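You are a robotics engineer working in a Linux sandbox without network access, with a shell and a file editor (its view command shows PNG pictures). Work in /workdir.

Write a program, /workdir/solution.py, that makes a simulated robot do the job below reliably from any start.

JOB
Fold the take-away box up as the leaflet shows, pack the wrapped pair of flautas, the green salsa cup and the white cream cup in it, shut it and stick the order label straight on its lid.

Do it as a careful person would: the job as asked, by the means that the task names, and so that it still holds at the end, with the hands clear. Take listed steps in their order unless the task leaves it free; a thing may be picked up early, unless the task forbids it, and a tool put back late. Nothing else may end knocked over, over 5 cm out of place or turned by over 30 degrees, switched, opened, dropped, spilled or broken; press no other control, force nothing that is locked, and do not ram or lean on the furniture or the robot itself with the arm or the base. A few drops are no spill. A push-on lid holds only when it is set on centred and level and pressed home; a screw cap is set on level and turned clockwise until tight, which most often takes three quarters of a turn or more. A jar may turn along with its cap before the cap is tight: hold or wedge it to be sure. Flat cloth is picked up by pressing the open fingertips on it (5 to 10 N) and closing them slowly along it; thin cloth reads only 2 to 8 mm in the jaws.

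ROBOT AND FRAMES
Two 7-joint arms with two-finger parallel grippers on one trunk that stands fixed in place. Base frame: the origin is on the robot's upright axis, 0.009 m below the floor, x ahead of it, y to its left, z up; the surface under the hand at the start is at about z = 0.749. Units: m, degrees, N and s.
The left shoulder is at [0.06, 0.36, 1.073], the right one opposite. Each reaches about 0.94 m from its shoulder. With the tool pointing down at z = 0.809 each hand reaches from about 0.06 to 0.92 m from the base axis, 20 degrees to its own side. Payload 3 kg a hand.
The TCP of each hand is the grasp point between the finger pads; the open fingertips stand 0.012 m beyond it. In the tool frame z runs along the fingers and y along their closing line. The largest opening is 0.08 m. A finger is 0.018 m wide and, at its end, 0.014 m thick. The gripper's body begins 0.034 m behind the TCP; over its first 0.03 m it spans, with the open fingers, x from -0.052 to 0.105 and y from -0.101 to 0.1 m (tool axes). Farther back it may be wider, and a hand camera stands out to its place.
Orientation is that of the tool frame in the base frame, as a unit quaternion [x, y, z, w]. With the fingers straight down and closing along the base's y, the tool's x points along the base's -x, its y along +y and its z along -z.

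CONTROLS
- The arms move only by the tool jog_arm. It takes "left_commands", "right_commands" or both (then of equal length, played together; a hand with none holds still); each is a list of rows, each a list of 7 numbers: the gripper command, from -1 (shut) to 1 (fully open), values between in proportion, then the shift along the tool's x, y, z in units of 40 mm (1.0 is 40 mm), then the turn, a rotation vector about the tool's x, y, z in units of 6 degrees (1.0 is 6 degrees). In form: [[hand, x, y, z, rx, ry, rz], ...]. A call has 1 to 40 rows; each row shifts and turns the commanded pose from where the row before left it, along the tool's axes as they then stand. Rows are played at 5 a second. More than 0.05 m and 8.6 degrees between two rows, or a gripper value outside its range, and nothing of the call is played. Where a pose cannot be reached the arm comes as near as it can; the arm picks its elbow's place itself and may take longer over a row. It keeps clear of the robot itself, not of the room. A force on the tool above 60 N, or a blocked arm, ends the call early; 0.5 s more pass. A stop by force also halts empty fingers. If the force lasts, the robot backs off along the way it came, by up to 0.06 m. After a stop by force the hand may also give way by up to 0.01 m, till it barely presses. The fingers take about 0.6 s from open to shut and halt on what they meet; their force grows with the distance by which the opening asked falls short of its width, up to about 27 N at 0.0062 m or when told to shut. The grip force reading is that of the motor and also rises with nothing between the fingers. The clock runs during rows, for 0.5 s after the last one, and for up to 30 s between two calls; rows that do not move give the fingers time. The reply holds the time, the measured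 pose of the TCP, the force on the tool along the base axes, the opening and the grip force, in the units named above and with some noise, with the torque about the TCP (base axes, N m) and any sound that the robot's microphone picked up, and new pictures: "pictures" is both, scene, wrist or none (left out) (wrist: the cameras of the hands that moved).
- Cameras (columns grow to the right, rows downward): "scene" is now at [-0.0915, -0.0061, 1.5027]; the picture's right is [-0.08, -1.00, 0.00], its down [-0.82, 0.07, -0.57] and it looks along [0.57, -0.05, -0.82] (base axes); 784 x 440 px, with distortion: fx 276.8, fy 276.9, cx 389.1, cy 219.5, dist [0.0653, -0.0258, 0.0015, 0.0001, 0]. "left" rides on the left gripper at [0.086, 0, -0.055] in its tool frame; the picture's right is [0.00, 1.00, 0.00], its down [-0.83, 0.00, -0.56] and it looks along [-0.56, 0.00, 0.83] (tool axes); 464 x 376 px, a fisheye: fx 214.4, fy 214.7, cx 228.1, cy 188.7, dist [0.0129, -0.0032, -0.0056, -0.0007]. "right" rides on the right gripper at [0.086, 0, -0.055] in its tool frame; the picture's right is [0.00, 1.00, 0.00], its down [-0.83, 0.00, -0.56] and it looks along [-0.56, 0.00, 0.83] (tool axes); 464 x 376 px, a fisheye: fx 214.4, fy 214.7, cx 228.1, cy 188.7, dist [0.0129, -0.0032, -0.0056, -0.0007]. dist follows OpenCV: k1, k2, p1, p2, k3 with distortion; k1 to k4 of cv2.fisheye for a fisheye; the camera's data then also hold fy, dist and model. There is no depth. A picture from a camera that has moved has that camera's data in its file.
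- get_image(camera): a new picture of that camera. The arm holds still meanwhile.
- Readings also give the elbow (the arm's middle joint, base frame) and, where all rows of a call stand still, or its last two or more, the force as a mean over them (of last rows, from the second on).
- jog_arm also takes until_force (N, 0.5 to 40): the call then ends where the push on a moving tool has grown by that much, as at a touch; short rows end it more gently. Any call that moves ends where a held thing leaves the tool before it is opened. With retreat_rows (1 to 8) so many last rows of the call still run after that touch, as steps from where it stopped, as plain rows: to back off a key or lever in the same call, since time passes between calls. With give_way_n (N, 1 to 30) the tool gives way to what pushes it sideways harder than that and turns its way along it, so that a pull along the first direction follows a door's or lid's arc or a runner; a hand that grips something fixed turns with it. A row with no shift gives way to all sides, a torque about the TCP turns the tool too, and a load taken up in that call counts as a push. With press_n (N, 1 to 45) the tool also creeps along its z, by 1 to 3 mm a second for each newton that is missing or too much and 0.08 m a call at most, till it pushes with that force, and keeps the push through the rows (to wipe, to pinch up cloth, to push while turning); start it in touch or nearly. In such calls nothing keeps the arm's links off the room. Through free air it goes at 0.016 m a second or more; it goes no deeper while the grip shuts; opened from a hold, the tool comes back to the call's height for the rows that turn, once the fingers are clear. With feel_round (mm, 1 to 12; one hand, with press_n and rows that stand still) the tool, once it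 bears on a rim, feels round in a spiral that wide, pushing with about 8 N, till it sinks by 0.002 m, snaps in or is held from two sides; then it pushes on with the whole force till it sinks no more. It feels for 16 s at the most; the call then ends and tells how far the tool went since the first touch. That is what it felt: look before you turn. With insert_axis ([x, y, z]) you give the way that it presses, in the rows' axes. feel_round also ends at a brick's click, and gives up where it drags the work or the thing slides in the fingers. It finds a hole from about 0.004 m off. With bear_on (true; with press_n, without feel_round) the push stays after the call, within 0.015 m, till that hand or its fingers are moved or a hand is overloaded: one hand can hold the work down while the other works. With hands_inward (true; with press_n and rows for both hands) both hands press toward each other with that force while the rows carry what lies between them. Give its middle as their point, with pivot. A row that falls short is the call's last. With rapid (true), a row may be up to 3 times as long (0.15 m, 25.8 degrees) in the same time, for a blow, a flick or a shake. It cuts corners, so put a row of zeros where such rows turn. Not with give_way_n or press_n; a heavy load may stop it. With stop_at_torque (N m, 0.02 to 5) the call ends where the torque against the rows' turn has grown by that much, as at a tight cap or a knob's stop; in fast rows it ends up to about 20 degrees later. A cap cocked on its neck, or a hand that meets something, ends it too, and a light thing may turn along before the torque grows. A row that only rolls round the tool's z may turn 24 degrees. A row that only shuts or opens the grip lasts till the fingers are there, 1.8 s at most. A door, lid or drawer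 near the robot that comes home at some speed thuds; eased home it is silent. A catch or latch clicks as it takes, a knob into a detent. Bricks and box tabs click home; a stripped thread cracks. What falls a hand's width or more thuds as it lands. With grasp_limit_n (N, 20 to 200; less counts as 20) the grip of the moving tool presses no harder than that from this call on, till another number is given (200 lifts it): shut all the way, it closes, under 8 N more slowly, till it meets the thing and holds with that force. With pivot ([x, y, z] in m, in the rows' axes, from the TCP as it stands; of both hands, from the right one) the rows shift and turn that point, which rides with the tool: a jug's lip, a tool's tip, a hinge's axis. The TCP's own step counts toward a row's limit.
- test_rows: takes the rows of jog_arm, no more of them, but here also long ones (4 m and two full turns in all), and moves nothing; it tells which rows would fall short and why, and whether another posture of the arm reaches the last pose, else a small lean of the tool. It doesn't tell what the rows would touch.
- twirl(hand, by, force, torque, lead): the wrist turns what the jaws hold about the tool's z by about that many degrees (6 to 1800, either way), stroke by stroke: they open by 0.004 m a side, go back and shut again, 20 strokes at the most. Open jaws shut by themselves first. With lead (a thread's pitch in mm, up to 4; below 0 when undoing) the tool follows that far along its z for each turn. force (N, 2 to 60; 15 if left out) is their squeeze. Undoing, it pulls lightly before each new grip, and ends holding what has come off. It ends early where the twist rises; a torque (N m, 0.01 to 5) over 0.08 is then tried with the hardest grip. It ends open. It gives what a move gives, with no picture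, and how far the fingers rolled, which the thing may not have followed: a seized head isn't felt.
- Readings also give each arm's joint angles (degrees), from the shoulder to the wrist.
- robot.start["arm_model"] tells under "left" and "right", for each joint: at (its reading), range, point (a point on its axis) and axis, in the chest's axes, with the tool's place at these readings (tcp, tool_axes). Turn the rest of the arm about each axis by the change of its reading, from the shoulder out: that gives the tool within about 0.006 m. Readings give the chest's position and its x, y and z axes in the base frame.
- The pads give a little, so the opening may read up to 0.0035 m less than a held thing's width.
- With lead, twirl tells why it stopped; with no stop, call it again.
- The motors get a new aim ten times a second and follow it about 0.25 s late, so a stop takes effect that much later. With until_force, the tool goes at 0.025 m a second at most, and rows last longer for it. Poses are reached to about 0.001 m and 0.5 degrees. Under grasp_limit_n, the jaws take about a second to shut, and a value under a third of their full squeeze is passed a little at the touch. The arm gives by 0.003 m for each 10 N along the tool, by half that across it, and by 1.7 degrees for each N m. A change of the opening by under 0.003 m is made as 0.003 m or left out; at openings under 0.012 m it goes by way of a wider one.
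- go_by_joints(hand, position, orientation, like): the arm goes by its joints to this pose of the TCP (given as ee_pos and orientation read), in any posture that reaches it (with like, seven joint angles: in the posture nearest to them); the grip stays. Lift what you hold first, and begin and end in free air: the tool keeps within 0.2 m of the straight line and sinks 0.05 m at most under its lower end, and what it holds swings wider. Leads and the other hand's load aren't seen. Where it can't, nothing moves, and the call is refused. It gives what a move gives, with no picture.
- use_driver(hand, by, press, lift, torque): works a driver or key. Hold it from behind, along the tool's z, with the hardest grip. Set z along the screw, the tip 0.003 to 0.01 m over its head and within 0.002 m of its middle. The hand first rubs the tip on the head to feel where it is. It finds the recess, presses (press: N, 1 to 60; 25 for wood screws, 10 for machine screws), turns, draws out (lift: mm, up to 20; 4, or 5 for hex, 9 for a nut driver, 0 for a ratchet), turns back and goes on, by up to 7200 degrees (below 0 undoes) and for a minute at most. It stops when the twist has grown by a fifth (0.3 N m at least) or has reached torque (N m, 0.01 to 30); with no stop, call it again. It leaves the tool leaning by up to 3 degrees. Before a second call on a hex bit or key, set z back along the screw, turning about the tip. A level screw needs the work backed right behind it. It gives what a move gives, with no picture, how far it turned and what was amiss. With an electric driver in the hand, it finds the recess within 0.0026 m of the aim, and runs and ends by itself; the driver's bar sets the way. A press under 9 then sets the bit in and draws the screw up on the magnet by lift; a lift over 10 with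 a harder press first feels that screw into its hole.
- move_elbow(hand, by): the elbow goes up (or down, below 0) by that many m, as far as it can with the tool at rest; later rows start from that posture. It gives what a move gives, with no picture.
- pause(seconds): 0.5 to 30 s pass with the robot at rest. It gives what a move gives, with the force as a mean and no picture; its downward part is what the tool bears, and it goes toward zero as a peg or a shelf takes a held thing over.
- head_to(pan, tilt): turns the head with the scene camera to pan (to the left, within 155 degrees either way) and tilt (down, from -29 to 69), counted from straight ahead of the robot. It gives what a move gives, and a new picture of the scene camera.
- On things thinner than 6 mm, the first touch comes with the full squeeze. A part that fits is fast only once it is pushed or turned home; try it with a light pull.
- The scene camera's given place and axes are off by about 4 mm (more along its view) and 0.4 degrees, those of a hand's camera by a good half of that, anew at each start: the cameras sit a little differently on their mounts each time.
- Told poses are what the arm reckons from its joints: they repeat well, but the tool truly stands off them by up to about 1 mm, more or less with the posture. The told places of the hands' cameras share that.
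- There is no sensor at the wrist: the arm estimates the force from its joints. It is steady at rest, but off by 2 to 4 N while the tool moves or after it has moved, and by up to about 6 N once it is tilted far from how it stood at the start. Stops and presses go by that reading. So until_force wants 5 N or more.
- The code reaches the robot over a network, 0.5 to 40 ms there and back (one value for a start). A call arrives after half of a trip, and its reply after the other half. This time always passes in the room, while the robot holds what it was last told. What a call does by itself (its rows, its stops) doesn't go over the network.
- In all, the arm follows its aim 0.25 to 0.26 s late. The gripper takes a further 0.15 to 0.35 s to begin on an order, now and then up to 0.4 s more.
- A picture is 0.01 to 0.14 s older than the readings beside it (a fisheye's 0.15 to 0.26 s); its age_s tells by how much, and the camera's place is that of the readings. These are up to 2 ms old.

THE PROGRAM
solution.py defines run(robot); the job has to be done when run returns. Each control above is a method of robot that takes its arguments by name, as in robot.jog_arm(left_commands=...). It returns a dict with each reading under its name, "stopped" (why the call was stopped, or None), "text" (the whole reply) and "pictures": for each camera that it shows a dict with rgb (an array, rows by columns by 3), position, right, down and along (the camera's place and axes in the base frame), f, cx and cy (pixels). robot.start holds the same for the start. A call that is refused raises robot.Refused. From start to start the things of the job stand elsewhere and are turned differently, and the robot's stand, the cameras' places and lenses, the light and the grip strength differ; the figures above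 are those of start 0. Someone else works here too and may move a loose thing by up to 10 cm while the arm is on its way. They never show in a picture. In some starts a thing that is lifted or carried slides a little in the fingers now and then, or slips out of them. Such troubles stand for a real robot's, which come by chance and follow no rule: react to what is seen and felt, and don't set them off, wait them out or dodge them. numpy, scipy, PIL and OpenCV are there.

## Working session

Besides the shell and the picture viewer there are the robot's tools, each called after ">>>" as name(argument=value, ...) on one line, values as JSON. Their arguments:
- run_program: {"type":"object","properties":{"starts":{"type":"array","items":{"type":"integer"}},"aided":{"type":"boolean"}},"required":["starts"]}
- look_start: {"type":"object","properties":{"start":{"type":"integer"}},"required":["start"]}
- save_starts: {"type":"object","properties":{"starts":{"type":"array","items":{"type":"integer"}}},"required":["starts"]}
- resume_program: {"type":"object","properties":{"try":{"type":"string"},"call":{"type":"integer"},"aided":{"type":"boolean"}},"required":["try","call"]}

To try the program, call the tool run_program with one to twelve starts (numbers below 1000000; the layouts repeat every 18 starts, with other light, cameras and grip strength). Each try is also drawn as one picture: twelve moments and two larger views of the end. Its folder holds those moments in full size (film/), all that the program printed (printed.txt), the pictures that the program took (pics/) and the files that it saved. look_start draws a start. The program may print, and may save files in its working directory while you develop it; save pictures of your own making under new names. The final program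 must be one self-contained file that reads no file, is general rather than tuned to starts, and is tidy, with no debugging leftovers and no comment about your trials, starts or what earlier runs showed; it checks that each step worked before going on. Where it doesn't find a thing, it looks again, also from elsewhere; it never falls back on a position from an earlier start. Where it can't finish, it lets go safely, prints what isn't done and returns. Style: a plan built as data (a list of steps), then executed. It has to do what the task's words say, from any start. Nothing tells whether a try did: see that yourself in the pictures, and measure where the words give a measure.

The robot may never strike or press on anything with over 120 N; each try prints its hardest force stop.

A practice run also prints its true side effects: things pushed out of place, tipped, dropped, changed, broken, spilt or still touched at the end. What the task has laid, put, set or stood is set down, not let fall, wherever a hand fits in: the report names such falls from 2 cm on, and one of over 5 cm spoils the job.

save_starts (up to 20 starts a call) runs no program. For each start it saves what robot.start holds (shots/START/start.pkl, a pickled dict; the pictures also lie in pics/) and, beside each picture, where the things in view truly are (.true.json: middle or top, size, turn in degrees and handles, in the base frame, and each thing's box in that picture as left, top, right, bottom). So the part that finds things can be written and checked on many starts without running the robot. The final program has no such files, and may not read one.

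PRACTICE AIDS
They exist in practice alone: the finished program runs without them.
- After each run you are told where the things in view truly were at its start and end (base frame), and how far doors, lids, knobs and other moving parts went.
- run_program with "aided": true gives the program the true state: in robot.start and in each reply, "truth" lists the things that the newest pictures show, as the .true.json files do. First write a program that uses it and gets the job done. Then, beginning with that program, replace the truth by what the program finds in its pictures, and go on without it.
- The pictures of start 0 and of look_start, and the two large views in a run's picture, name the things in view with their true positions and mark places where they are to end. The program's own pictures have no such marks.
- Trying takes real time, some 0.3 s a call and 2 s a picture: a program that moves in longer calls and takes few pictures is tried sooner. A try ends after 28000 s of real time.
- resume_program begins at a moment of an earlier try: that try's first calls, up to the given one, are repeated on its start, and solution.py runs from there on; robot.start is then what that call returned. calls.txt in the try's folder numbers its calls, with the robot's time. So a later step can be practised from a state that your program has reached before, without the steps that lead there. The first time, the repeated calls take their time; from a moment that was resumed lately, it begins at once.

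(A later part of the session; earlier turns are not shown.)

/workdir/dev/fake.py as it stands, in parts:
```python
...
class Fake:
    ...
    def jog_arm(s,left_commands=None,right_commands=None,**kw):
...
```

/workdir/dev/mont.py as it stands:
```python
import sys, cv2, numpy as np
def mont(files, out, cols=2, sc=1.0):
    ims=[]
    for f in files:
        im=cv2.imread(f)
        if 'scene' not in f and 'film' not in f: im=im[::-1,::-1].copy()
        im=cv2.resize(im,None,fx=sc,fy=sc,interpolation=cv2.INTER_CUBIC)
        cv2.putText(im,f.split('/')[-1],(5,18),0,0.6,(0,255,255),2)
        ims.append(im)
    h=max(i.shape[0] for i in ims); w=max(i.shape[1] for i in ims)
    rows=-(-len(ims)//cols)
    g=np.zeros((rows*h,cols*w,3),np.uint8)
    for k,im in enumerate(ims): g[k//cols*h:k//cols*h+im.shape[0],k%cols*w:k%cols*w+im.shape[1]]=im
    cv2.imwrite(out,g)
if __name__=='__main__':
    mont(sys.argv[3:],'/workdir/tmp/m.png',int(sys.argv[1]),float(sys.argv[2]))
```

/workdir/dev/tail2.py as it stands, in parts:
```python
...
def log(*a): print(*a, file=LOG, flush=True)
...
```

>>> run_program(starts=[14,2,0,13], aided=true)

```text
start 14: the program ran to its end; ended at 193 s after 118 calls; force stops 1, the hardest at 79 N; side effects: order box right side is still touched; order box right inner is still touched; order box left roll is still touched; order box left inner is still touched; picture: runs/067_start14/film.png
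truly, at the start (base frame, m): take-away box middle [0.506, -0.002, 0.741], turned -96.0 degrees; wrapped pair of flautas middle [0.502, 0.328, 0.76], turned -78.0 degrees; take-away box inside top [0.509, -0.003, 0.743], turned -96.0 degrees; green salsa cup middle [0.4, 0.346, 0.76], turned -78.0 degrees; white cream cup middle [0.415, 0.272, 0.76], turned -78.0 degrees; order label middle [0.583, -0.401, 0.815], turned -75.0 degrees; take-away box right wall top middle [0.487, -0.166, 0.741], turned to 0.0 degrees (shut 90.0, open 0.0); take-away box right outer wall middle [0.491, -0.131, 0.741], turned to 0.0 degrees (shut 90.0, open 0.0); take-away box right inner wall middle [0.483, -0.2, 0.741], turned to 0.0 degrees (shut 90.0, open 0.0); take-away box left inner wall middle [0.528, 0.196, 0.741], turned to 0.0 degrees (shut 90.0, open 0.0); pink prep board middle [0.447, 0.317, 0.743], turned -78.0 degrees; take-away box right back ear middle [0.583, -0.134, 0.741], turned to 0.0 degrees (shut 90.0, open 0.0); take-away box left wall top middle [0.524, 0.162, 0.741], turned to 0.0 degrees (shut 90.0, open 0.0); take-away box left outer wall middle [0.52, 0.127, 0.741], turned to 0.0 degrees (shut 90.0, open 0.0); take-away box right front ear middle [0.401, -0.113, 0.741], turned to -0.0 degrees (shut 90.0, open 0.0); take-away box left front ear middle [0.428, 0.13, 0.741], turned to -0.0 degrees (shut 90.0, open 0.0)
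truly, at the end (base frame, m): take-away box middle [0.452, -0.065, 0.741], turned -91.0 degrees; wrapped pair of flautas middle [0.502, 0.328, 0.76], turned -78.0 degrees; take-away box inside top [0.456, -0.065, 0.743], turned -91.0 degrees; green salsa cup middle [0.4, 0.346, 0.76], turned -78.0 degrees; white cream cup middle [0.415, 0.272, 0.76], turned -78.0 degrees; order label middle [0.583, -0.401, 0.815], turned -75.0 degrees; take-away box left inner wall middle [0.453, 0.031, 0.837], turned to -11.0 degrees (shut 90.0, open 0.0); take-away box right front ear middle [0.415, -0.159, 0.773], turned to 89.6 degrees (shut 90.0, open 0.0); take-away box right inner wall middle [0.451, -0.157, 0.773], turned to 89.0 degrees (shut 90.0, open 0.0); take-away box right outer wall middle [0.45, -0.163, 0.773], turned to 90.0 degrees (shut 90.0, open 0.0); take-away box left wall top middle [0.453, 0.045, 0.806], turned to 46.4 degrees (shut 90.0, open 0.0); take-away box right wall top middle [0.451, -0.16, 0.804], turned to 91.5 degrees (shut 90.0, open 0.0); take-away box left outer wall middle [0.453, 0.04, 0.772], turned to 77.9 degrees (shut 90.0, open 0.0); take-away box left front ear middle [0.418, 0.031, 0.773], turned to 88.3 degrees (shut 90.0, open 0.0); take-away box left back ear middle [0.488, 0.03, 0.773], turned to 88.2 degrees (shut 90.0, open 0.0); take-away box left lid wing middle [0.522, 0.045, 0.865], turned to -1.4 degrees (shut 90.0, open 0.0)
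truly, parts that move: take-away box right wall top turns from 90 (shut) to 0 (open) degrees: 0 at the start, 0 to 98.7 on the way, 91.5 at the end; take-away box right outer wall turns from 90 (shut) to 0 (open) degrees: 0 at the start, 0 to 90.8 on the way, 90 at the end; take-away box right inner wall turns from 90 (shut) to 0 (open) degrees: 0 at the start, 0 to 103.2 on the way, 89 at the end; take-away box left inner wall turns from 90 (shut) to 0 (open) degrees: 0 at the start, -11 to 9.1 on the way, -11 at the end; take-away box right back ear turns from 90 (shut) to 0 (open) degrees: 0 at the start, 0 to 131 on the way, 89.6 at the end; take-away box left wall top turns from 90 (shut) to 0 (open) degrees: 0 at the start, 0 to 72.3 on the way, 46.4 at the end; take-away box left outer wall turns from 90 (shut) to 0 (open) degrees: 0 at the start, -0.6 to 90.4 on the way, 77.9 at the end; take-away box right front ear turns from 90 (shut) to 0 (open) degrees: -0 at the start, -0 to 138.3 on the way, 89.6 at the end

start 2: the program ran to its end; ended at 73 s after 50 calls; force stops 0; side effects: order box front is still touched; picture: runs/067_start2/film.png
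truly, at the start (base frame, m): take-away box middle [0.484, -0.249, 0.751], turned -120.0 degrees; wrapped pair of flautas middle [0.453, 0.158, 0.77], turned 64.0 degrees; take-away box inside top [0.487, -0.251, 0.753], turned -120.0 degrees; green salsa cup middle [0.526, 0.074, 0.769], turned 64.0 degrees; white cream cup middle [0.563, 0.151, 0.769], turned 64.0 degrees; order label middle [0.526, -0.589, 0.825], turned -68.0 degrees; take-away box right wall top middle [0.4, -0.391, 0.751], turned to 0.0 degrees (shut 90.0, open 0.0); take-away box right back ear middle [0.501, -0.401, 0.751], turned to 0.0 degrees (shut 90.0, open 0.0); take-away box right outer wall middle [0.418, -0.361, 0.751], turned to 0.0 degrees (shut 90.0, open 0.0); take-away box right inner wall middle [0.383, -0.42, 0.751], turned to 0.0 degrees (shut 90.0, open 0.0); take-away box right lid wing middle [0.588, -0.438, 0.751], turned to 0.0 degrees (shut 90.0, open 0.0); label feeder middle [0.55, -0.579, 0.787], turned -68.0 degrees; take-away box right front ear middle [0.343, -0.308, 0.751], turned to -0.0 degrees (shut 90.0, open 0.0); take-away box back wall middle [0.564, -0.296, 0.751], turned to -0.0 degrees (shut 90.0, open 0.0); take-away box lid middle [0.643, -0.342, 0.751], turned to 0.0 degrees (shut 90.0, open 0.0); take-away box front wall middle [0.404, -0.202, 0.751], turned to 0.0 degrees (shut 90.0, open 0.0)
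truly, at the end (base frame, m): take-away box middle [0.465, -0.204, 0.751], turned -89.0 degrees; wrapped pair of flautas middle [0.453, 0.158, 0.77], turned 64.0 degrees; take-away box inside top [0.469, -0.204, 0.753], turned -89.0 degrees; green salsa cup middle [0.527, 0.075, 0.769], turned 64.0 degrees; white cream cup middle [0.564, 0.152, 0.769], turned 64.0 degrees; order label middle [0.526, -0.589, 0.825], turned -68.0 degrees; take-away box left front ear middle [0.394, -0.082, 0.78], turned to -0.0 degrees (shut 90.0, open 0.0); take-away box front wall middle [0.395, -0.205, 0.781], turned to 73.8 degrees (shut 90.0, open 0.0); take-away box left outer wall middle [0.464, -0.074, 0.751], turned to 0.1 degrees (shut 90.0, open 0.0); take-away box left wall top middle [0.464, -0.039, 0.751], turned to 0.0 degrees (shut 90.0, open 0.0); take-away box left inner wall middle [0.463, -0.005, 0.752], turned to 0.0 degrees (shut 90.0, open 0.0); take-away box left back ear middle [0.54, -0.081, 0.778], turned to 0.0 degrees (shut 90.0, open 0.0); take-away box back wall middle [0.541, -0.203, 0.779], turned to 62.0 degrees (shut 90.0, open 0.0); take-away box right front ear middle [0.396, -0.327, 0.78], turned to 0.0 degrees (shut 90.0, open 0.0); take-away box right inner wall middle [0.467, -0.403, 0.752], turned to 0.0 degrees (shut 90.0, open 0.0); take-away box right wall top middle [0.467, -0.369, 0.752], turned to 0.0 degrees (shut 90.0, open 0.0)
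truly, parts that move: take-away box right wall top turns from 90 (shut) to 0 (open) degrees: 0 at the start, 0 to 0 on the way, 0 at the end; take-away box right back ear turns from 90 (shut) to 0 (open) degrees: 0 at the start, 0 to 0 on the way, 0 at the end; take-away box right outer wall turns from 90 (shut) to 0 (open) degrees: 0 at the start, 0 to 1.1 on the way, 0.3 at the end; take-away box right inner wall turns from 90 (shut) to 0 (open) degrees: 0 at the start, 0 to 0 on the way, 0 at the end; take-away box right lid wing turns from 90 (shut) to 0 (open) degrees: 0 at the start, 0 to 0.1 on the way, 0.1 at the end; take-away box right front ear turns from 90 (shut) to 0 (open) degrees: -0 at the start, -0 to -0 on the way, 0 at the end; take-away box back wall turns from 90 (shut) to 0 (open) degrees: -0 at the start, -0 to 135.5 on the way, 62 at the end; take-away box lid turns from 90 (shut) to 0 (open) degrees: 0 at the start, 0 to 0.4 on the way, 0.4 at the end

start 0: the program ran to its end; ended at 156 s after 96 calls; force stops 0; side effects: order box front is still touched; order box right inner is still touched; picture: runs/067_start0/film.png
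truly, at the start (base frame, m): take-away box middle [0.387, -0.082, 0.75], turned -80.0 degrees; wrapped pair of flautas middle [0.486, 0.282, 0.77], turned -81.0 degrees; take-away box inside top [0.391, -0.081, 0.752], turned -80.0 degrees; green salsa cup middle [0.379, 0.308, 0.769], turned -81.0 degrees; white cream cup middle [0.393, 0.223, 0.769], turned -81.0 degrees; order label middle [0.407, -0.47, 0.824], turned -85.0 degrees; pink prep board middle [0.428, 0.272, 0.753], turned -81.0 degrees; take-away box right back ear middle [0.498, -0.187, 0.75], turned to 0.0 degrees (shut 90.0, open 0.0); take-away box right outer wall middle [0.409, -0.21, 0.75], turned to 0.0 degrees (shut 90.0, open 0.0); take-away box right wall top middle [0.415, -0.244, 0.75], turned to 0.0 degrees (shut 90.0, open 0.0); take-away box right lid wing middle [0.588, -0.159, 0.75], turned to 0.0 degrees (shut 90.0, open 0.0); take-away box back wall middle [0.478, -0.066, 0.75], turned to -0.0 degrees (shut 90.0, open 0.0); take-away box right inner wall middle [0.42, -0.278, 0.75], turned to 0.0 degrees (shut 90.0, open 0.0); striped tortilla cloth middle [0.624, 0.428, 0.767], its own corners [[0.728, 0.387, 0.753], [0.68, 0.469, 0.755], [0.574, 0.402, 0.756], [0.661, 0.422, 0.771]], 19% lying open; take-away box lid middle [0.568, -0.051, 0.75], turned to -0.0 degrees (shut 90.0, open 0.0); take-away box right front ear middle [0.317, -0.218, 0.75], turned to -0.0 degrees (shut 90.0, open 0.0)
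truly, at the end (base frame, m): take-away box middle [0.419, -0.069, 0.75], turned -90.0 degrees; wrapped pair of flautas middle [0.486, 0.282, 0.77], turned -81.0 degrees; take-away box inside top [0.423, -0.069, 0.752], turned -90.0 degrees; green salsa cup middle [0.379, 0.308, 0.769], turned -81.0 degrees; white cream cup middle [0.393, 0.223, 0.769], turned -81.0 degrees; order label middle [0.407, -0.47, 0.824], turned -85.0 degrees; take-away box right inner wall middle [0.42, -0.153, 0.786], turned to 94.3 degrees (shut 90.0, open 0.0); take-away box right outer wall middle [0.42, -0.168, 0.782], turned to 88.9 degrees (shut 90.0, open 0.0); take-away box right front ear middle [0.385, -0.164, 0.781], turned to 89.5 degrees (shut 90.0, open 0.0); take-away box right wall top middle [0.42, -0.165, 0.815], turned to 70.4 degrees (shut 90.0, open 0.0); take-away box right back ear middle [0.457, -0.164, 0.784], turned to 89.3 degrees (shut 90.0, open 0.0); take-away box left front ear middle [0.357, 0.054, 0.781], turned to -0.1 degrees (shut 90.0, open 0.0); take-away box front wall middle [0.357, -0.069, 0.782], turned to 89.3 degrees (shut 90.0, open 0.0); take-away box left outer wall middle [0.419, 0.061, 0.75], turned to 0.3 degrees (shut 90.0, open 0.0); take-away box back wall middle [0.485, -0.069, 0.782], turned to 82.9 degrees (shut 90.0, open 0.0); take-away box left wall top middle [0.419, 0.096, 0.751], turned to 1.2 degrees (shut 90.0, open 0.0)
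truly, parts that move: take-away box right back ear turns from 90 (shut) to 0 (open) degrees: 0 at the start, 0 to 131.8 on the way, 89.3 at the end; take-away box right outer wall turns from 90 (shut) to 0 (open) degrees: 0 at the start, 0 to 90.6 on the way, 88.9 at the end; take-away box right wall top turns from 90 (shut) to 0 (open) degrees: 0 at the start, 0 to 99.3 on the way, 70.4 at the end; take-away box right lid wing turns from 90 (shut) to 0 (open) degrees: 0 at the start, 0 to 0.2 on the way, 0.2 at the end; take-away box back wall turns from 90 (shut) to 0 (open) degrees: -0 at the start, -0 to 90.1 on the way, 82.9 at the end; take-away box right inner wall turns from 90 (shut) to 0 (open) degrees: 0 at the start, 0 to 109.7 on the way, 94.3 at the end; take-away box lid turns from 90 (shut) to 0 (open) degrees: -0 at the start, -0 to 0.4 on the way, 0.4 at the end; take-away box right front ear turns from 90 (shut) to 0 (open) degrees: -0 at the start, -0 to 136 on the way, 89.5 at the end

start 13: the program ran to its end; ended at 240 s after 142 calls; force stops 0; side effects: order box left inner is still touched; picture: runs/067_start13/film.png
truly, at the start (base frame, m): take-away box middle [0.533, 0.114, 0.746], turned -134.0 degrees; wrapped pair of flautas middle [0.5, 0.517, 0.765], turned -22.0 degrees; take-away box inside top [0.536, 0.111, 0.748], turned -134.0 degrees; green salsa cup middle [0.428, 0.447, 0.765], turned -22.0 degrees; white cream cup middle [0.502, 0.417, 0.765], turned -22.0 degrees; order label middle [0.533, -0.37, 0.82], turned -63.0 degrees; take-away box right back ear middle [0.515, -0.038, 0.746], turned to 0.0 degrees (shut 90.0, open 0.0); take-away box right outer wall middle [0.443, 0.02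, 0.746], turned to 0.0 degrees (shut 90.0, open 0.0); take-away box back wall middle [0.6, 0.05, 0.746], turned to -0.0 degrees (shut 90.0, open 0.0); take-away box right wall top middle [0.419, -0.006, 0.746], turned to 0.0 degrees (shut 90.0, open 0.0); take-away box right lid wing middle [0.591, -0.094, 0.746], turned to 0.0 degrees (shut 90.0, open 0.0); pink prep board middle [0.48, 0.468, 0.749], turned -22.0 degrees; take-away box right inner wall middle [0.396, -0.03, 0.746], turned to 0.0 degrees (shut 90.0, open 0.0); take-away box lid middle [0.666, -0.013, 0.746], turned to 0.0 degrees (shut 90.0, open 0.0); take-away box right front ear middle [0.382, 0.088, 0.746], turned to -0.0 degrees (shut 90.0, open 0.0); take-away box front wall middle [0.466, 0.178, 0.746], turned to 0.0 degrees (shut 90.0, open 0.0)
truly, at the end (base frame, m): take-away box middle [0.453, -0.083, 0.746], turned -90.0 degrees; wrapped pair of flautas middle [0.5, 0.517, 0.765], turned -22.0 degrees; take-away box inside top [0.457, -0.083, 0.748], turned -90.0 degrees; green salsa cup middle [0.428, 0.447, 0.765], turned -22.0 degrees; white cream cup middle [0.502, 0.417, 0.765], turned -22.0 degrees; order label middle [0.533, -0.37, 0.82], turned -63.0 degrees; take-away box left inner wall middle [0.452, 0.083, 0.785], turned to -4.9 degrees (shut 90.0, open 0.0); take-away box left wall top middle [0.452, 0.078, 0.751], turned to 85.8 degrees (shut 90.0, open 0.0); take-away box left outer wall middle [0.452, 0.047, 0.747], turned to 0.9 degrees (shut 90.0, open 0.0); take-away box left front ear middle [0.416, 0.017, 0.778], turned to 78.2 degrees (shut 90.0, open 0.0); take-away box left back ear middle [0.488, 0.018, 0.778], turned to 77.2 degrees (shut 90.0, open 0.0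); take-away box right lid wing middle [0.521, -0.193, 0.87], turned to 0.0 degrees (shut 90.0, open 0.0); take-away box left lid wing middle [0.52, 0.028, 0.87], turned to -1.4 degrees (shut 90.0, open 0.0); take-away box right wall top middle [0.454, -0.178, 0.81], turned to 87.3 degrees (shut 90.0, open 0.0); take-away box right outer wall middle [0.454, -0.182, 0.778], turned to 89.5 degrees (shut 90.0, open 0.0); take-away box right front ear middle [0.418, -0.179, 0.778], turned to 89.5 degrees (shut 90.0, open 0.0)
truly, parts that move: take-away box right back ear turns from 90 (shut) to 0 (open) degrees: 0 at the start, 0 to 131.2 on the way, 90 at the end; take-away box right outer wall turns from 90 (shut) to 0 (open) degrees: 0 at the start, 0 to 91 on the way, 89.5 at the end; take-away box back wall turns from 90 (shut) to 0 (open) degrees: -0 at the start, -0 to 89.7 on the way, 86.6 at the end; take-away box right wall top turns from 90 (shut) to 0 (open) degrees: 0 at the start, -0.1 to 98.4 on the way, 87.3 at the end; take-away box right lid wing turns from 90 (shut) to 0 (open) degrees: 0 at the start, 0 to 0.1 on the way, 0 at the end; take-away box right inner wall turns from 90 (shut) to 0 (open) degrees: 0 at the start, -0.1 to 109.7 on the way, 92 at the end; take-away box lid turns from 90 (shut) to 0 (open) degrees: 0 at the start, -1.2 to 0.5 on the way, -0.5 at the end; take-away box right front ear turns from 90 (shut) to 0 (open) degrees: -0 at the start, -0 to 141 on the way, 89.5 at the end
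```

```bash
cd /workdir; cat > dev/sum.sh <<'E'
# short summary of the last N runs: steps reached, troubles, odd replies
for d in $(ls -d /workdir/runs/* | tail -${1:-1}); do echo "#### $(basename $d)"; awk '/^==/{s=$2; w=$0} /edge|gauge|board|TROUBLE|FAILED|stopped|short|thud|Error|END|reach|clear/{if($1!="==" && $0 !~ /TOUCH|left the tool/) print s": "substr($0,1,230)} END{print w; print $0}' $d/log.txt; done
E
chmod +x dev/sum.sh; dev/sum.sh 4
```

```text
#### 067_start0
0:    gauge [388.5 -80.4 751.8   9.6] err [ 1.5  1.6  2.8 -0.4] [-1.4  0.1 -1.3  0.  -0.  -0.1] [ 1.4 -0.1  1.5 -0.2 -0.   0.1]
0:    board [401 275 760] err [ 8.1 55.7 57.6  7.1]
0:    gauge [387.9 -81.6 749.4   9.6] err [ 0.9  0.4  0.4 -0.4] [-0.2  0.1 -1.3  0.1 -0.1  0. ] [-0.   0.3  1.8 -0.1  0.   0. ]
0:    board [396 269 757] err [ 2.2 64.5 66.5  0.5]
0:    edge [222.  -50.  749.4] -3.0
1:    gauge [387.9 -81.6 749.1   9.6] err [ 0.9  0.4  0.1 -0.4] [-0.2 -0.1 -1.1  0.1 -0.1  0. ] [-0.2  0.1  2.2 -0.1  0.   0. ]
8: TROUBLE the right tabs did not click in
== 8 lock the right side @76
   look 9 left right box[-2 -1 1] y-1 t0 BW=83 RIW=94 RWT=70
#### 067_start13
0:    gauge [532.5 111.8 743.3 -43.7] err [-0.5 -2.2 -1.7  0.3] [-1.2 -0.8 -0.6 -0.  -0.2  0. ] [ 1.2  0.8  0.6 -0.2 -0.1 -0.1]
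0:    board [478 450 751] err [14.6 10.9 50.  46.6]
0:    gauge [532.6 113.9 742.  -43.7] err [-0.4 -0.1 -3.   0.3] [ 1.9 -0.9 -1.3 -0.1 -0.1  0.3] [ 2.3  1.   1.3 -0.1 -0.  -0.1]
0:    board [480 469 750] err [2.7 2.6 1.8 0.8]
0:    edge [351. -50. 742.] 1.0
1:    gauge [532.5 113.9 745.1 -43.7] err [-0.5 -0.1  0.1  0.3] [ 2.3  0.5 -3.7 -0.1 -0.2  0.3] [ 2.3  2.5 -1.2 -0.1 -0.  -0.1]
7:  t127 R[-9 -93 46] d[1 -2 4] w46.7 g2 F[0 -6 5] right hand out of reach, approached as far as the arm can: row 20 (row 20: the arm would meet the other arm; short by 0.004 m and 8.0 degrees) 
11:  t197 L[-5 98 99] d[0 3 -0] w8.6 left hand out of reach, approached as far as the arm can: row 6 (row 6: the arm would meet the other arm; short by 0.004 m and 2.0 degrees) 
13: TROUBLE the left tabs did not click in
== 13 lock the left side @123
   look 11 left right box[-4 -65 1] y0 t0 BW=89 LBE=77 LFE=78 LIW=-5 LWT=86 RWT=87
#### 067_start14
0:    gauge [506.9  -3.5 739.7  -6.5] err [ 0.9 -1.5 -0.3 -0.5] [-1.2  0.2  1.1 -0.   0.1 -0.1] [ 1.2 -0.1 -1.3 -0.1 -0.1  0. ]
0:    board [423 313 748] err [ 5.   7.6 54.2 56.8]
0:    gauge [505.6  -2.  739.   -6.5] err [-0.4  0.  -1.  -0.5] [ 2.7 -0.7  1.1 -0.1 -0.  -0. ] [ 0.1  0.  -2.3  0.   0.1 -0. ]
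0:    board [448 318 747] err [3.2 3.  1.2 0.9]
0:    edge [333. -50. 739.] 4.5
1:    gauge [505.6  -1.9 740.   -6.5] err [-0.4  0.1 -0.  -0.5] [ 2.9 -0.2  0.3 -0.1 -0.  -0. ] [ 0.1  0.5 -3.1  0.   0.1 -0. ]
12:  t192 L[-9 100 37] d[2 6 32] w46.2 F[3 2 10] stopped in row 13 (left hand): the force on the tool passed its limit at 79 N (the readings are from after the stop); the commanded pose is now the measured one 
12: TROUBLE stopped in row 13 (left hand): the force on the tool passed its limit at 79 N (the readings are from after the stop); the commanded pose is now the measured one
== 12 stand the left side @113
   look 11 left right box[2 -4 1] y-1 t0 BW=89 LBE=88 LFE=88 LIW=-11 LOW=78 LWT=46
#### 067_start2
0:    gauge [ 483.6 -248.8  748.   -30.4] err [-0.4  0.2 -2.  -0.4] [-1.2 -0.2  0.2 -0.2 -0.1 -0. ] [ 1.2  0.2 -0.1 -0.2 -0.1 -0.1]
0:    board [480 144 756] 
0:    gauge [ 483.3 -249.4  748.3  -30.6] err [-0.7 -0.4 -1.7 -0.6] [ 0.9 -0.1  0.7 -0.4 -0.4  0.1] [-0.1 -0.  -0.9 -0.2 -0.   0. ]
0:    board [506 132 756] err [3.3 3.6 3.3 3. ]
0:    edge [339.  -50.  748.3] -4.5
1:    gauge [ 483.3 -249.4  749.8  -30.6] err [-0.7 -0.4 -0.2 -0.6] [ 1.   0.7 -0.6 -0.4 -0.4  0.1] [-0.1  0.6 -2.2 -0.2 -0.   0. ]
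4: TROUBLE the left hand does not hold the front wall
== 4 hold the front wall @44
   look 7 left right box[14 4 1] y1 t0 BW=62 FW=74
```

```bash
cd /workdir && cat > dev/st.sh <<'E'
# usage: st.sh RUNDIR FROM TO
awk -v a=$2 -v b=${3:-$2} '/^==/{s=$2} s>=a&&s<=b' /workdir/runs/$1*/log.txt | tr -s ' ' | cut -c1-260
E
chmod +x dev/st.sh; dev/st.sh 067_start2 3 4; dev/st.sh 067_start0 7 8; dev/st.sh 067_start14 8; dev/st.sh 067_start14 11 12;  dev/st.sh 067_start13 11 12
```

```text
== 3 bend the back and front walls up @36
 t47 L[-101 75 174] w2.8 
 t48 L[-64 75 167] w2.8 
 t54 L[45 75 121] d[-1 0 3] w2.8 
 t57 L[-106 75 162] d[-2 1 3] w2.8 F[1 4 6] 
 t60 L[-62 75 45] d[-0 0 2] w2.8 
 t62 L[-62 75 45] w2.8 R[-20 -205 170] w80.1 
 look 6 right box[1 1 2] y0 t0 BW=62
 box [451 -208 -0] moved 1 err [ 0.2 -0.6 -0.2] BW 62/62
== 4 hold the front wall @44
 t64 L[-63 75 39] w9.0 g3 
 t66 L[-62 80 42] w9.0 g3 
 t72 L[-62 80 42] w9.0 g4 
TROUBLE the left hand does not hold the front wall
 look 7 left right box[14 4 1] y1 t0 BW=62 FW=74
== 7 square the right side @70
 t112 R[0 -180 130] w79.5 
 t114 R[20 -160 42] w79.5 
 t117 R[-18 -102 50] w79.9 
 t118 R[-18 -93 50] d[-1 -4 -1] w79.5 F[-1 -5 0] 
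 t120 R[-18 -93 50] d[-0 -4 0] w46.2 F[0 -8 0] 
 t127 R[-9 -93 46] d[0 -2 1] w47.9 g4 F[0 -8 8] 
== 8 lock the right side @76
 t130 R[-9 -100 25] w30.0 
 t132 R[-9 -100 25] w16.8 g4 
 t134 R[-9 -100 25] w9.2 g14 F[-1 2 7] 
 t135 R[-9 -95 25] w12.2 
 t137 R[-9 -95 11] d[1 1 10] w12.2 F[-9 -3 33] 
 t139 R[-9 -104 25] w24.4 
 t140 R[-9 -100 25] w16.2 
 t142 R[-9 -100 25] w9.2 g14 
 t143 R[-9 -95 25] w12.2 
 t145 R[-9 -95 11] d[1 1 10] w12.2 F[-6 -2 28] 
 t147 R[-9 -104 25] w24.4 
 t148 R[-9 -100 25] w16.2 
 t150 R[-9 -100 25] w9.2 g17 
 t151 R[-9 -95 25] w12.2 
 t154 R[-9 -95 11] d[1 1 10] w12.2 F[-7 -4 28] 
 t155 R[-9 -104 25] w24.4 
TROUBLE the right tabs did not click in
 look 9 left right box[-2 -1 1] y-1 t0 BW=83 RIW=94 RWT=70
== 8 lock the right side @76
 t127 R[-9 -100 25] d[0 0 2] w29.0 
 t130 R[-9 -100 25] w16.5 
 t132 R[-9 -100 25] w9.2 g35 
 t133 R[-9 -95 25] w12.3 
 t135 R[-9 -95 11] d[1 2 8] w12.3 F[-5 1 21] heard: click, click 
 t137 R[-9 -104 25] w24.2 
== 11 raise the left side @104
 t172 R[-20 -102 26] w9.2 g55 
 t173 L[-9 237 74] w46.0 
 t176 L[-5 165 112] w46.2 
 t177 L[-5 165 112] w8.4 
 t179 L[-5 165 71] w8.4 R[-20 -95 26] w9.5 g56 
 t182 L[-5 98 99] w8.4 
 t183 L[-9 100 100] w46.4 
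 t186 L[-9 60 82] w46.2 F[4 2 6] 
 t187 L[-9 180 120] w46.4 
== 12 stand the left side @113
 t189 L[-9 180 62] w46.4 
 t192 L[-9 100 37] d[2 6 32] w46.2 F[3 2 10] stopped in row 13 (left hand): the force on the tool passed its limit at 79 N (the readings are from after the stop); the commanded pose is now the measured one 
TROUBLE stopped in row 13 (left hand): the force on the tool passed its limit at 79 N (the readings are from after the stop); the commanded pose is now the measured one
 look 11 left right box[2 -4 1] y-1 t0 BW=89 LBE=88 LFE=88 LIW=-11 LOW=78 LWT=46
== 11 raise the left side @109
 t189 R[-19 -103 26] w9.5 g25 
 t190 L[-9 237 74] w45.9 
 t193 L[-5 165 112] w46.2 
 t194 L[-5 165 112] w8.9 
 t195 L[-5 165 71] w8.6 R[-19 -97 26] w9.5 g25 
 t197 L[-5 98 99] d[0 3 -0] w8.6 left hand out of reach, approached as far as the arm can: row 6 (row 6: the arm would meet the other arm; short by 0.004 m and 2.0 degrees) 
 t198 L[-9 100 100] d[1 5 -1] w45.9 
 t201 L[-9 60 82] d[2 5 0] w45.6 
 t203 L[-9 180 120] d[0 6 -1] w45.6 
== 12 stand the left side @118
 t204 L[-9 180 62] d[1 5 -1] w45.9 
 t207 L[-9 100 37] d[3 21 11] w46.2 F[-4 31 42] 
 t209 R[-19 -97 26] d[1 -5 -0] w39.2 g6 F[1 -15 2] 
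 t211 R[-20 -205 170] w79.7 
 t212 L[-9 100 38] d[0 5 -1] w45.6 
```

```bash
cd /workdir && ls runs/067_start2/pics/*.png | tail -3; ls runs/067_start0/pics/*.png | tail -2; ls runs/067_start13/pics/*.png | tail -2; python dev/mont.py 3 1.1 $(ls runs/067_start2/pics/*.png | tail -2) $(ls runs/067_start0/pics/*.png | tail -2) $(ls runs/067_start13/pics/*.png | tail -2); tail -9 runs/067_start2/calls.txt
```

```text
runs/067_start2/pics/053_right.png
runs/067_start2/pics/060_left.png
runs/067_start2/pics/061_right.png
runs/067_start0/pics/118_left.png
runs/067_start0/pics/119_right.png
runs/067_start13/pics/171_left.png
runs/067_start13/pics/172_right.png
42 61.7 s jog_arm
43 62.8 s pause
44 62.8 s get_image
45 64.5 s jog_arm
46 66.0 s jog_arm
47 72.2 s jog_arm
48 73.2 s pause
49 73.2 s get_image
50 73.3 s get_image
```

View /workdir/tmp/m.png

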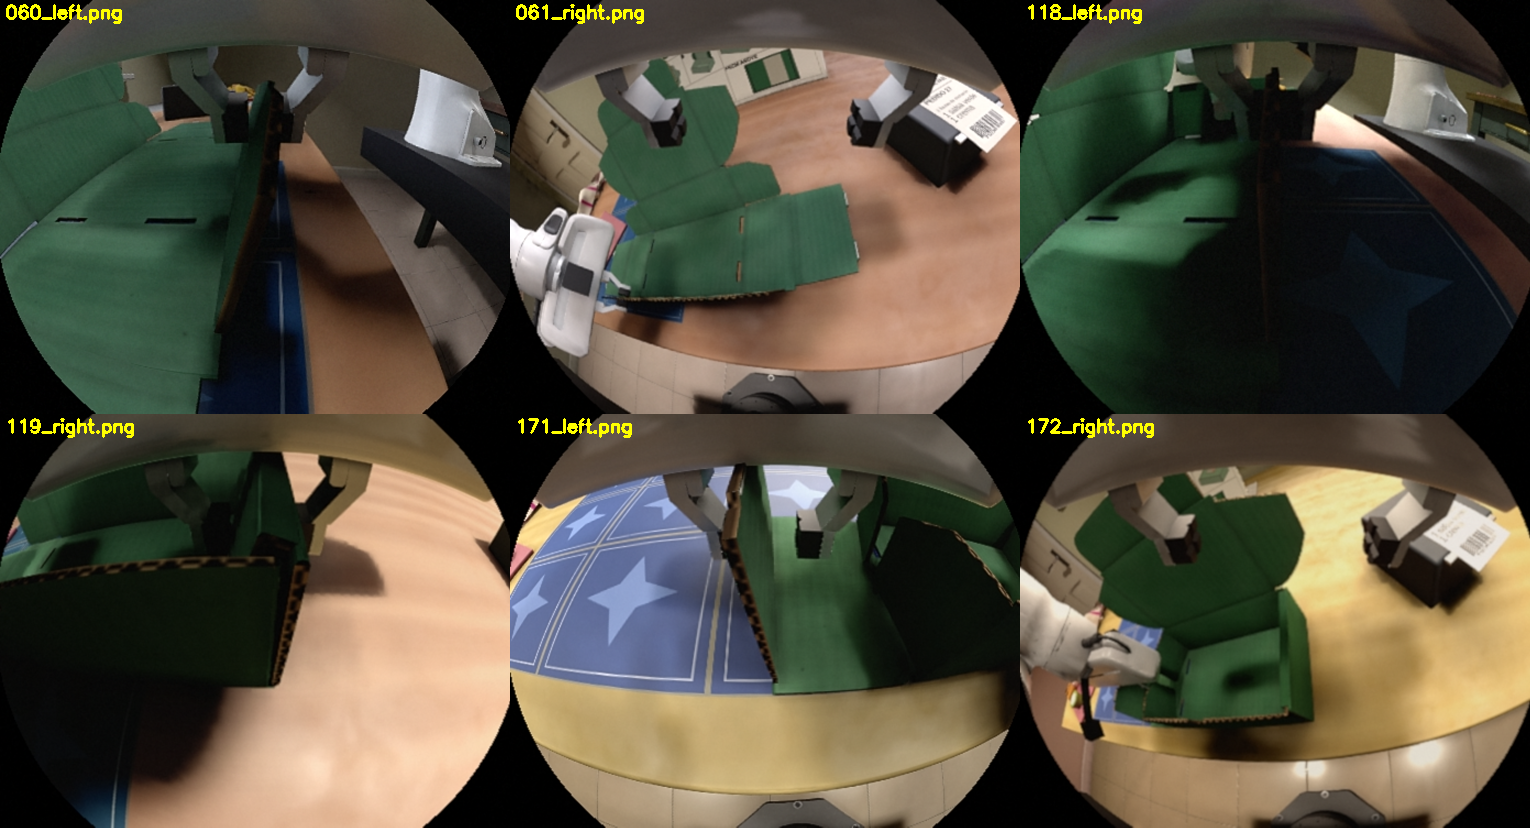

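```bash
cd /workdir && cp solution.py tmp/keep.py && cat > solution.py <<'E'
def run(robot):
    def go(w,n=1,d=0):
        r=robot.jog_arm(left_commands=[[w/40-1,0,0,d,0,0,0]]*n); print(w,r['t'],r['left_gripper_width'],r['left_grasp_force'],[l for l in r['text'].split('\n') if not l.startswith(('left_','right_','t:','chest','head'))]); return r
    print(robot.start['left_gripper_width'])
    r=go(0); print(list(r)); go(0); go(0.5); go(4); go(0); go(8,3); go(0); go(13,3); go(0); go(8,3); go(1,3); go(0)
E
```

```text
(no output)
```

>>> resume_program(try="067_start2", call=46)

```text
start 2: the program ran to its end; ended at 98 s after 12 calls; force stops 0; side effects: order box front is still touched; picture: runs/068_start2/film.png
truly, at the start (base frame, m): take-away box middle [0.484, -0.249, 0.751], turned -120.0 degrees; wrapped pair of flautas middle [0.453, 0.158, 0.77], turned 64.0 degrees; take-away box inside top [0.487, -0.251, 0.753], turned -120.0 degrees; green salsa cup middle [0.526, 0.074, 0.769], turned 64.0 degrees; white cream cup middle [0.563, 0.151, 0.769], turned 64.0 degrees; order label middle [0.526, -0.589, 0.825], turned -68.0 degrees; take-away box right wall top middle [0.4, -0.391, 0.751], turned to 0.0 degrees (shut 90.0, open 0.0); take-away box right back ear middle [0.501, -0.401, 0.751], turned to 0.0 degrees (shut 90.0, open 0.0); take-away box right outer wall middle [0.418, -0.361, 0.751], turned to 0.0 degrees (shut 90.0, open 0.0); take-away box right inner wall middle [0.383, -0.42, 0.751], turned to 0.0 degrees (shut 90.0, open 0.0); take-away box right lid wing middle [0.588, -0.438, 0.751], turned to 0.0 degrees (shut 90.0, open 0.0); label feeder middle [0.55, -0.579, 0.787], turned -68.0 degrees;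 take-away box right front ear middle [0.343, -0.308, 0.751], turned to -0.0 degrees (shut 90.0, open 0.0); take-away box back wall middle [0.564, -0.296, 0.751], turned to -0.0 degrees (shut 90.0, open 0.0); take-away box lid middle [0.643, -0.342, 0.751], turned to 0.0 degrees (shut 90.0, open 0.0); take-away box front wall middle [0.404, -0.202, 0.751], turned to 0.0 degrees (shut 90.0, open 0.0)
truly, at the end (base frame, m): take-away box middle [0.452, -0.205, 0.753], turned -90.0 degrees; wrapped pair of flautas middle [0.453, 0.158, 0.77], turned 64.0 degrees; take-away box inside top [0.456, -0.205, 0.755], turned -90.0 degrees; green salsa cup middle [0.527, 0.076, 0.769], turned 64.0 degrees; white cream cup middle [0.564, 0.152, 0.769], turned 64.0 degrees; order label middle [0.526, -0.589, 0.825], turned -68.0 degrees; take-away box left front ear middle [0.391, -0.082, 0.786], turned to -0.0 degrees (shut 90.0, open 0.0); take-away box front wall middle [0.39, -0.205, 0.787], turned to 87.6 degrees (shut 90.0, open 0.0); take-away box left outer wall middle [0.452, -0.075, 0.753], turned to 0.1 degrees (shut 90.0, open 0.0); take-away box left wall top middle [0.453, -0.04, 0.754], turned to 0.0 degrees (shut 90.0, open 0.0); take-away box left inner wall middle [0.453, -0.006, 0.754], turned to 0.0 degrees (shut 90.0, open 0.0); take-away box left back ear middle [0.529, -0.083, 0.778], turned to 0.0 degrees (shut 90.0, open 0.0); take-away box back wall middle [0.529, -0.205, 0.779], turned to 61.6 degrees (shut 90.0, open 0.0); take-away box right front ear middle [0.389, -0.327, 0.786], turned to 0.0 degrees (shut 90.0, open 0.0); take-away box right inner wall middle [0.451, -0.404, 0.754], turned to -0.0 degrees (shut 90.0, open 0.0); take-away box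 right wall top middle [0.451, -0.37, 0.754], turned to -0.0 degrees (shut 90.0, open 0.0)
truly, parts that move: take-away box right wall top turns from 90 (shut) to 0 (open) degrees: 0 at the start, 0 to 0 on the way, -0 at the end; take-away box right back ear turns from 90 (shut) to 0 (open) degrees: 0 at the start, 0 to 0 on the way, 0 at the end; take-away box right outer wall turns from 90 (shut) to 0 (open) degrees: 0 at the start, 0 to 1.1 on the way, 0.3 at the end; take-away box right inner wall turns from 90 (shut) to 0 (open) degrees: 0 at the start, 0 to 0 on the way, -0 at the end; take-away box right lid wing turns from 90 (shut) to 0 (open) degrees: 0 at the start, 0 to 0.1 on the way, 0.1 at the end; take-away box right front ear turns from 90 (shut) to 0 (open) degrees: -0 at the start, -0 to -0 on the way, 0 at the end; take-away box back wall turns from 90 (shut) to 0 (open) degrees: -0 at the start, -0 to 135.5 on the way, 61.6 at the end; take-away box lid turns from 90 (shut) to 0 (open) degrees: 0 at the start, 0 to 0.4 on the way, 0.4 at the end
0.009
0 71.5 0.009 3.8 ["left joints allow a turn about the tool's z of: [220.0, -220.0]"]
['stopped', 'text', 't', 'left_ee_pos', 'left_orientation', 'left_force', 'left_mean force', 'left_moment', 'left_gripper_width', 'left_grasp_force', 'left_joint angles', 'left_elbow', 'right_ee_pos', 'right_orientation', 'right_force', 'right_mean force', 'right_moment', 'right_gripper_width', 'right_grasp_force', 'right_joint angles', 'right_elbow', "left joints allow a turn about the tool's z of", 'chest position', 'chest axes', 'head pan, tilt', 'pictures']
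0 72.3 0.009 3.8 ["left joints allow a turn about the tool's z of: [220.0, -220.0]"]
0.5 77.8 0.009 3.6 ["left joints allow a turn about the tool's z of: [220.0, -220.0]"]
4 79.3 0.0053 6.1 ["left joints allow a turn about the tool's z of: [220.0, -220.0]"]
0 80.2 0.0028 30.3 ["left joints allow a turn about the tool's z of: [220.0, -220.0]"]
8 81.6 0.009 3.1 ["left joints allow a turn about the tool's z of: [220.0, -220.0]"]
0 87.1 0.009 3.3 ["left joints allow a turn about the tool's z of: [220.0, -220.0]"]
13 88.7 0.0134 1.2 ["left joints allow a turn about the tool's z of: [220.0, -220.0]"]
0 94.2 0.0034 11.0 ["left joints allow a turn about the tool's z of: [220.0, -220.0]"]
8 95.6 0.0078 2.7 ["left joints allow a turn about the tool's z of: [220.0, -220.0]"]
1 97.1 0.0028 20.8 ["left joints allow a turn about the tool's z of: [220.0, -220.0]"]
0 97.9 0.0028 21.7 ["left joints allow a turn about the tool's z of: [220.0, -220.0]"]
```

```bash
cd /workdir && cat runs/068*/printed.txt
```

```text
0.009
0 71.5 0.009 3.8 ["left joints allow a turn about the tool's z of: [220.0, -220.0]"]
['stopped', 'text', 't', 'left_ee_pos', 'left_orientation', 'left_force', 'left_mean force', 'left_moment', 'left_gripper_width', 'left_grasp_force', 'left_joint angles', 'left_elbow', 'right_ee_pos', 'right_orientation', 'right_force', 'right_mean force', 'right_moment', 'right_gripper_width', 'right_grasp_force', 'right_joint angles', 'right_elbow', "left joints allow a turn about the tool's z of", 'chest position', 'chest axes', 'head pan, tilt', 'pictures']
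0 72.3 0.009 3.8 ["left joints allow a turn about the tool's z of: [220.0, -220.0]"]
0.5 77.8 0.009 3.6 ["left joints allow a turn about the tool's z of: [220.0, -220.0]"]
4 79.3 0.0053 6.1 ["left joints allow a turn about the tool's z of: [220.0, -220.0]"]
0 80.2 0.0028 30.3 ["left joints allow a turn about the tool's z of: [220.0, -220.0]"]
8 81.6 0.009 3.1 ["left joints allow a turn about the tool's z of: [220.0, -220.0]"]
0 87.1 0.009 3.3 ["left joints allow a turn about the tool's z of: [220.0, -220.0]"]
13 88.7 0.0134 1.2 ["left joints allow a turn about the tool's z of: [220.0, -220.0]"]
0 94.2 0.0034 11.0 ["left joints allow a turn about the tool's z of: [220.0, -220.0]"]
8 95.6 0.0078 2.7 ["left joints allow a turn about the tool's z of: [220.0, -220.0]"]
1 97.1 0.0028 20.8 ["left joints allow a turn about the tool's z of: [220.0, -220.0]"]
0 97.9 0.0028 21.7 ["left joints allow a turn about the tool's z of: [220.0, -220.0]"]
```

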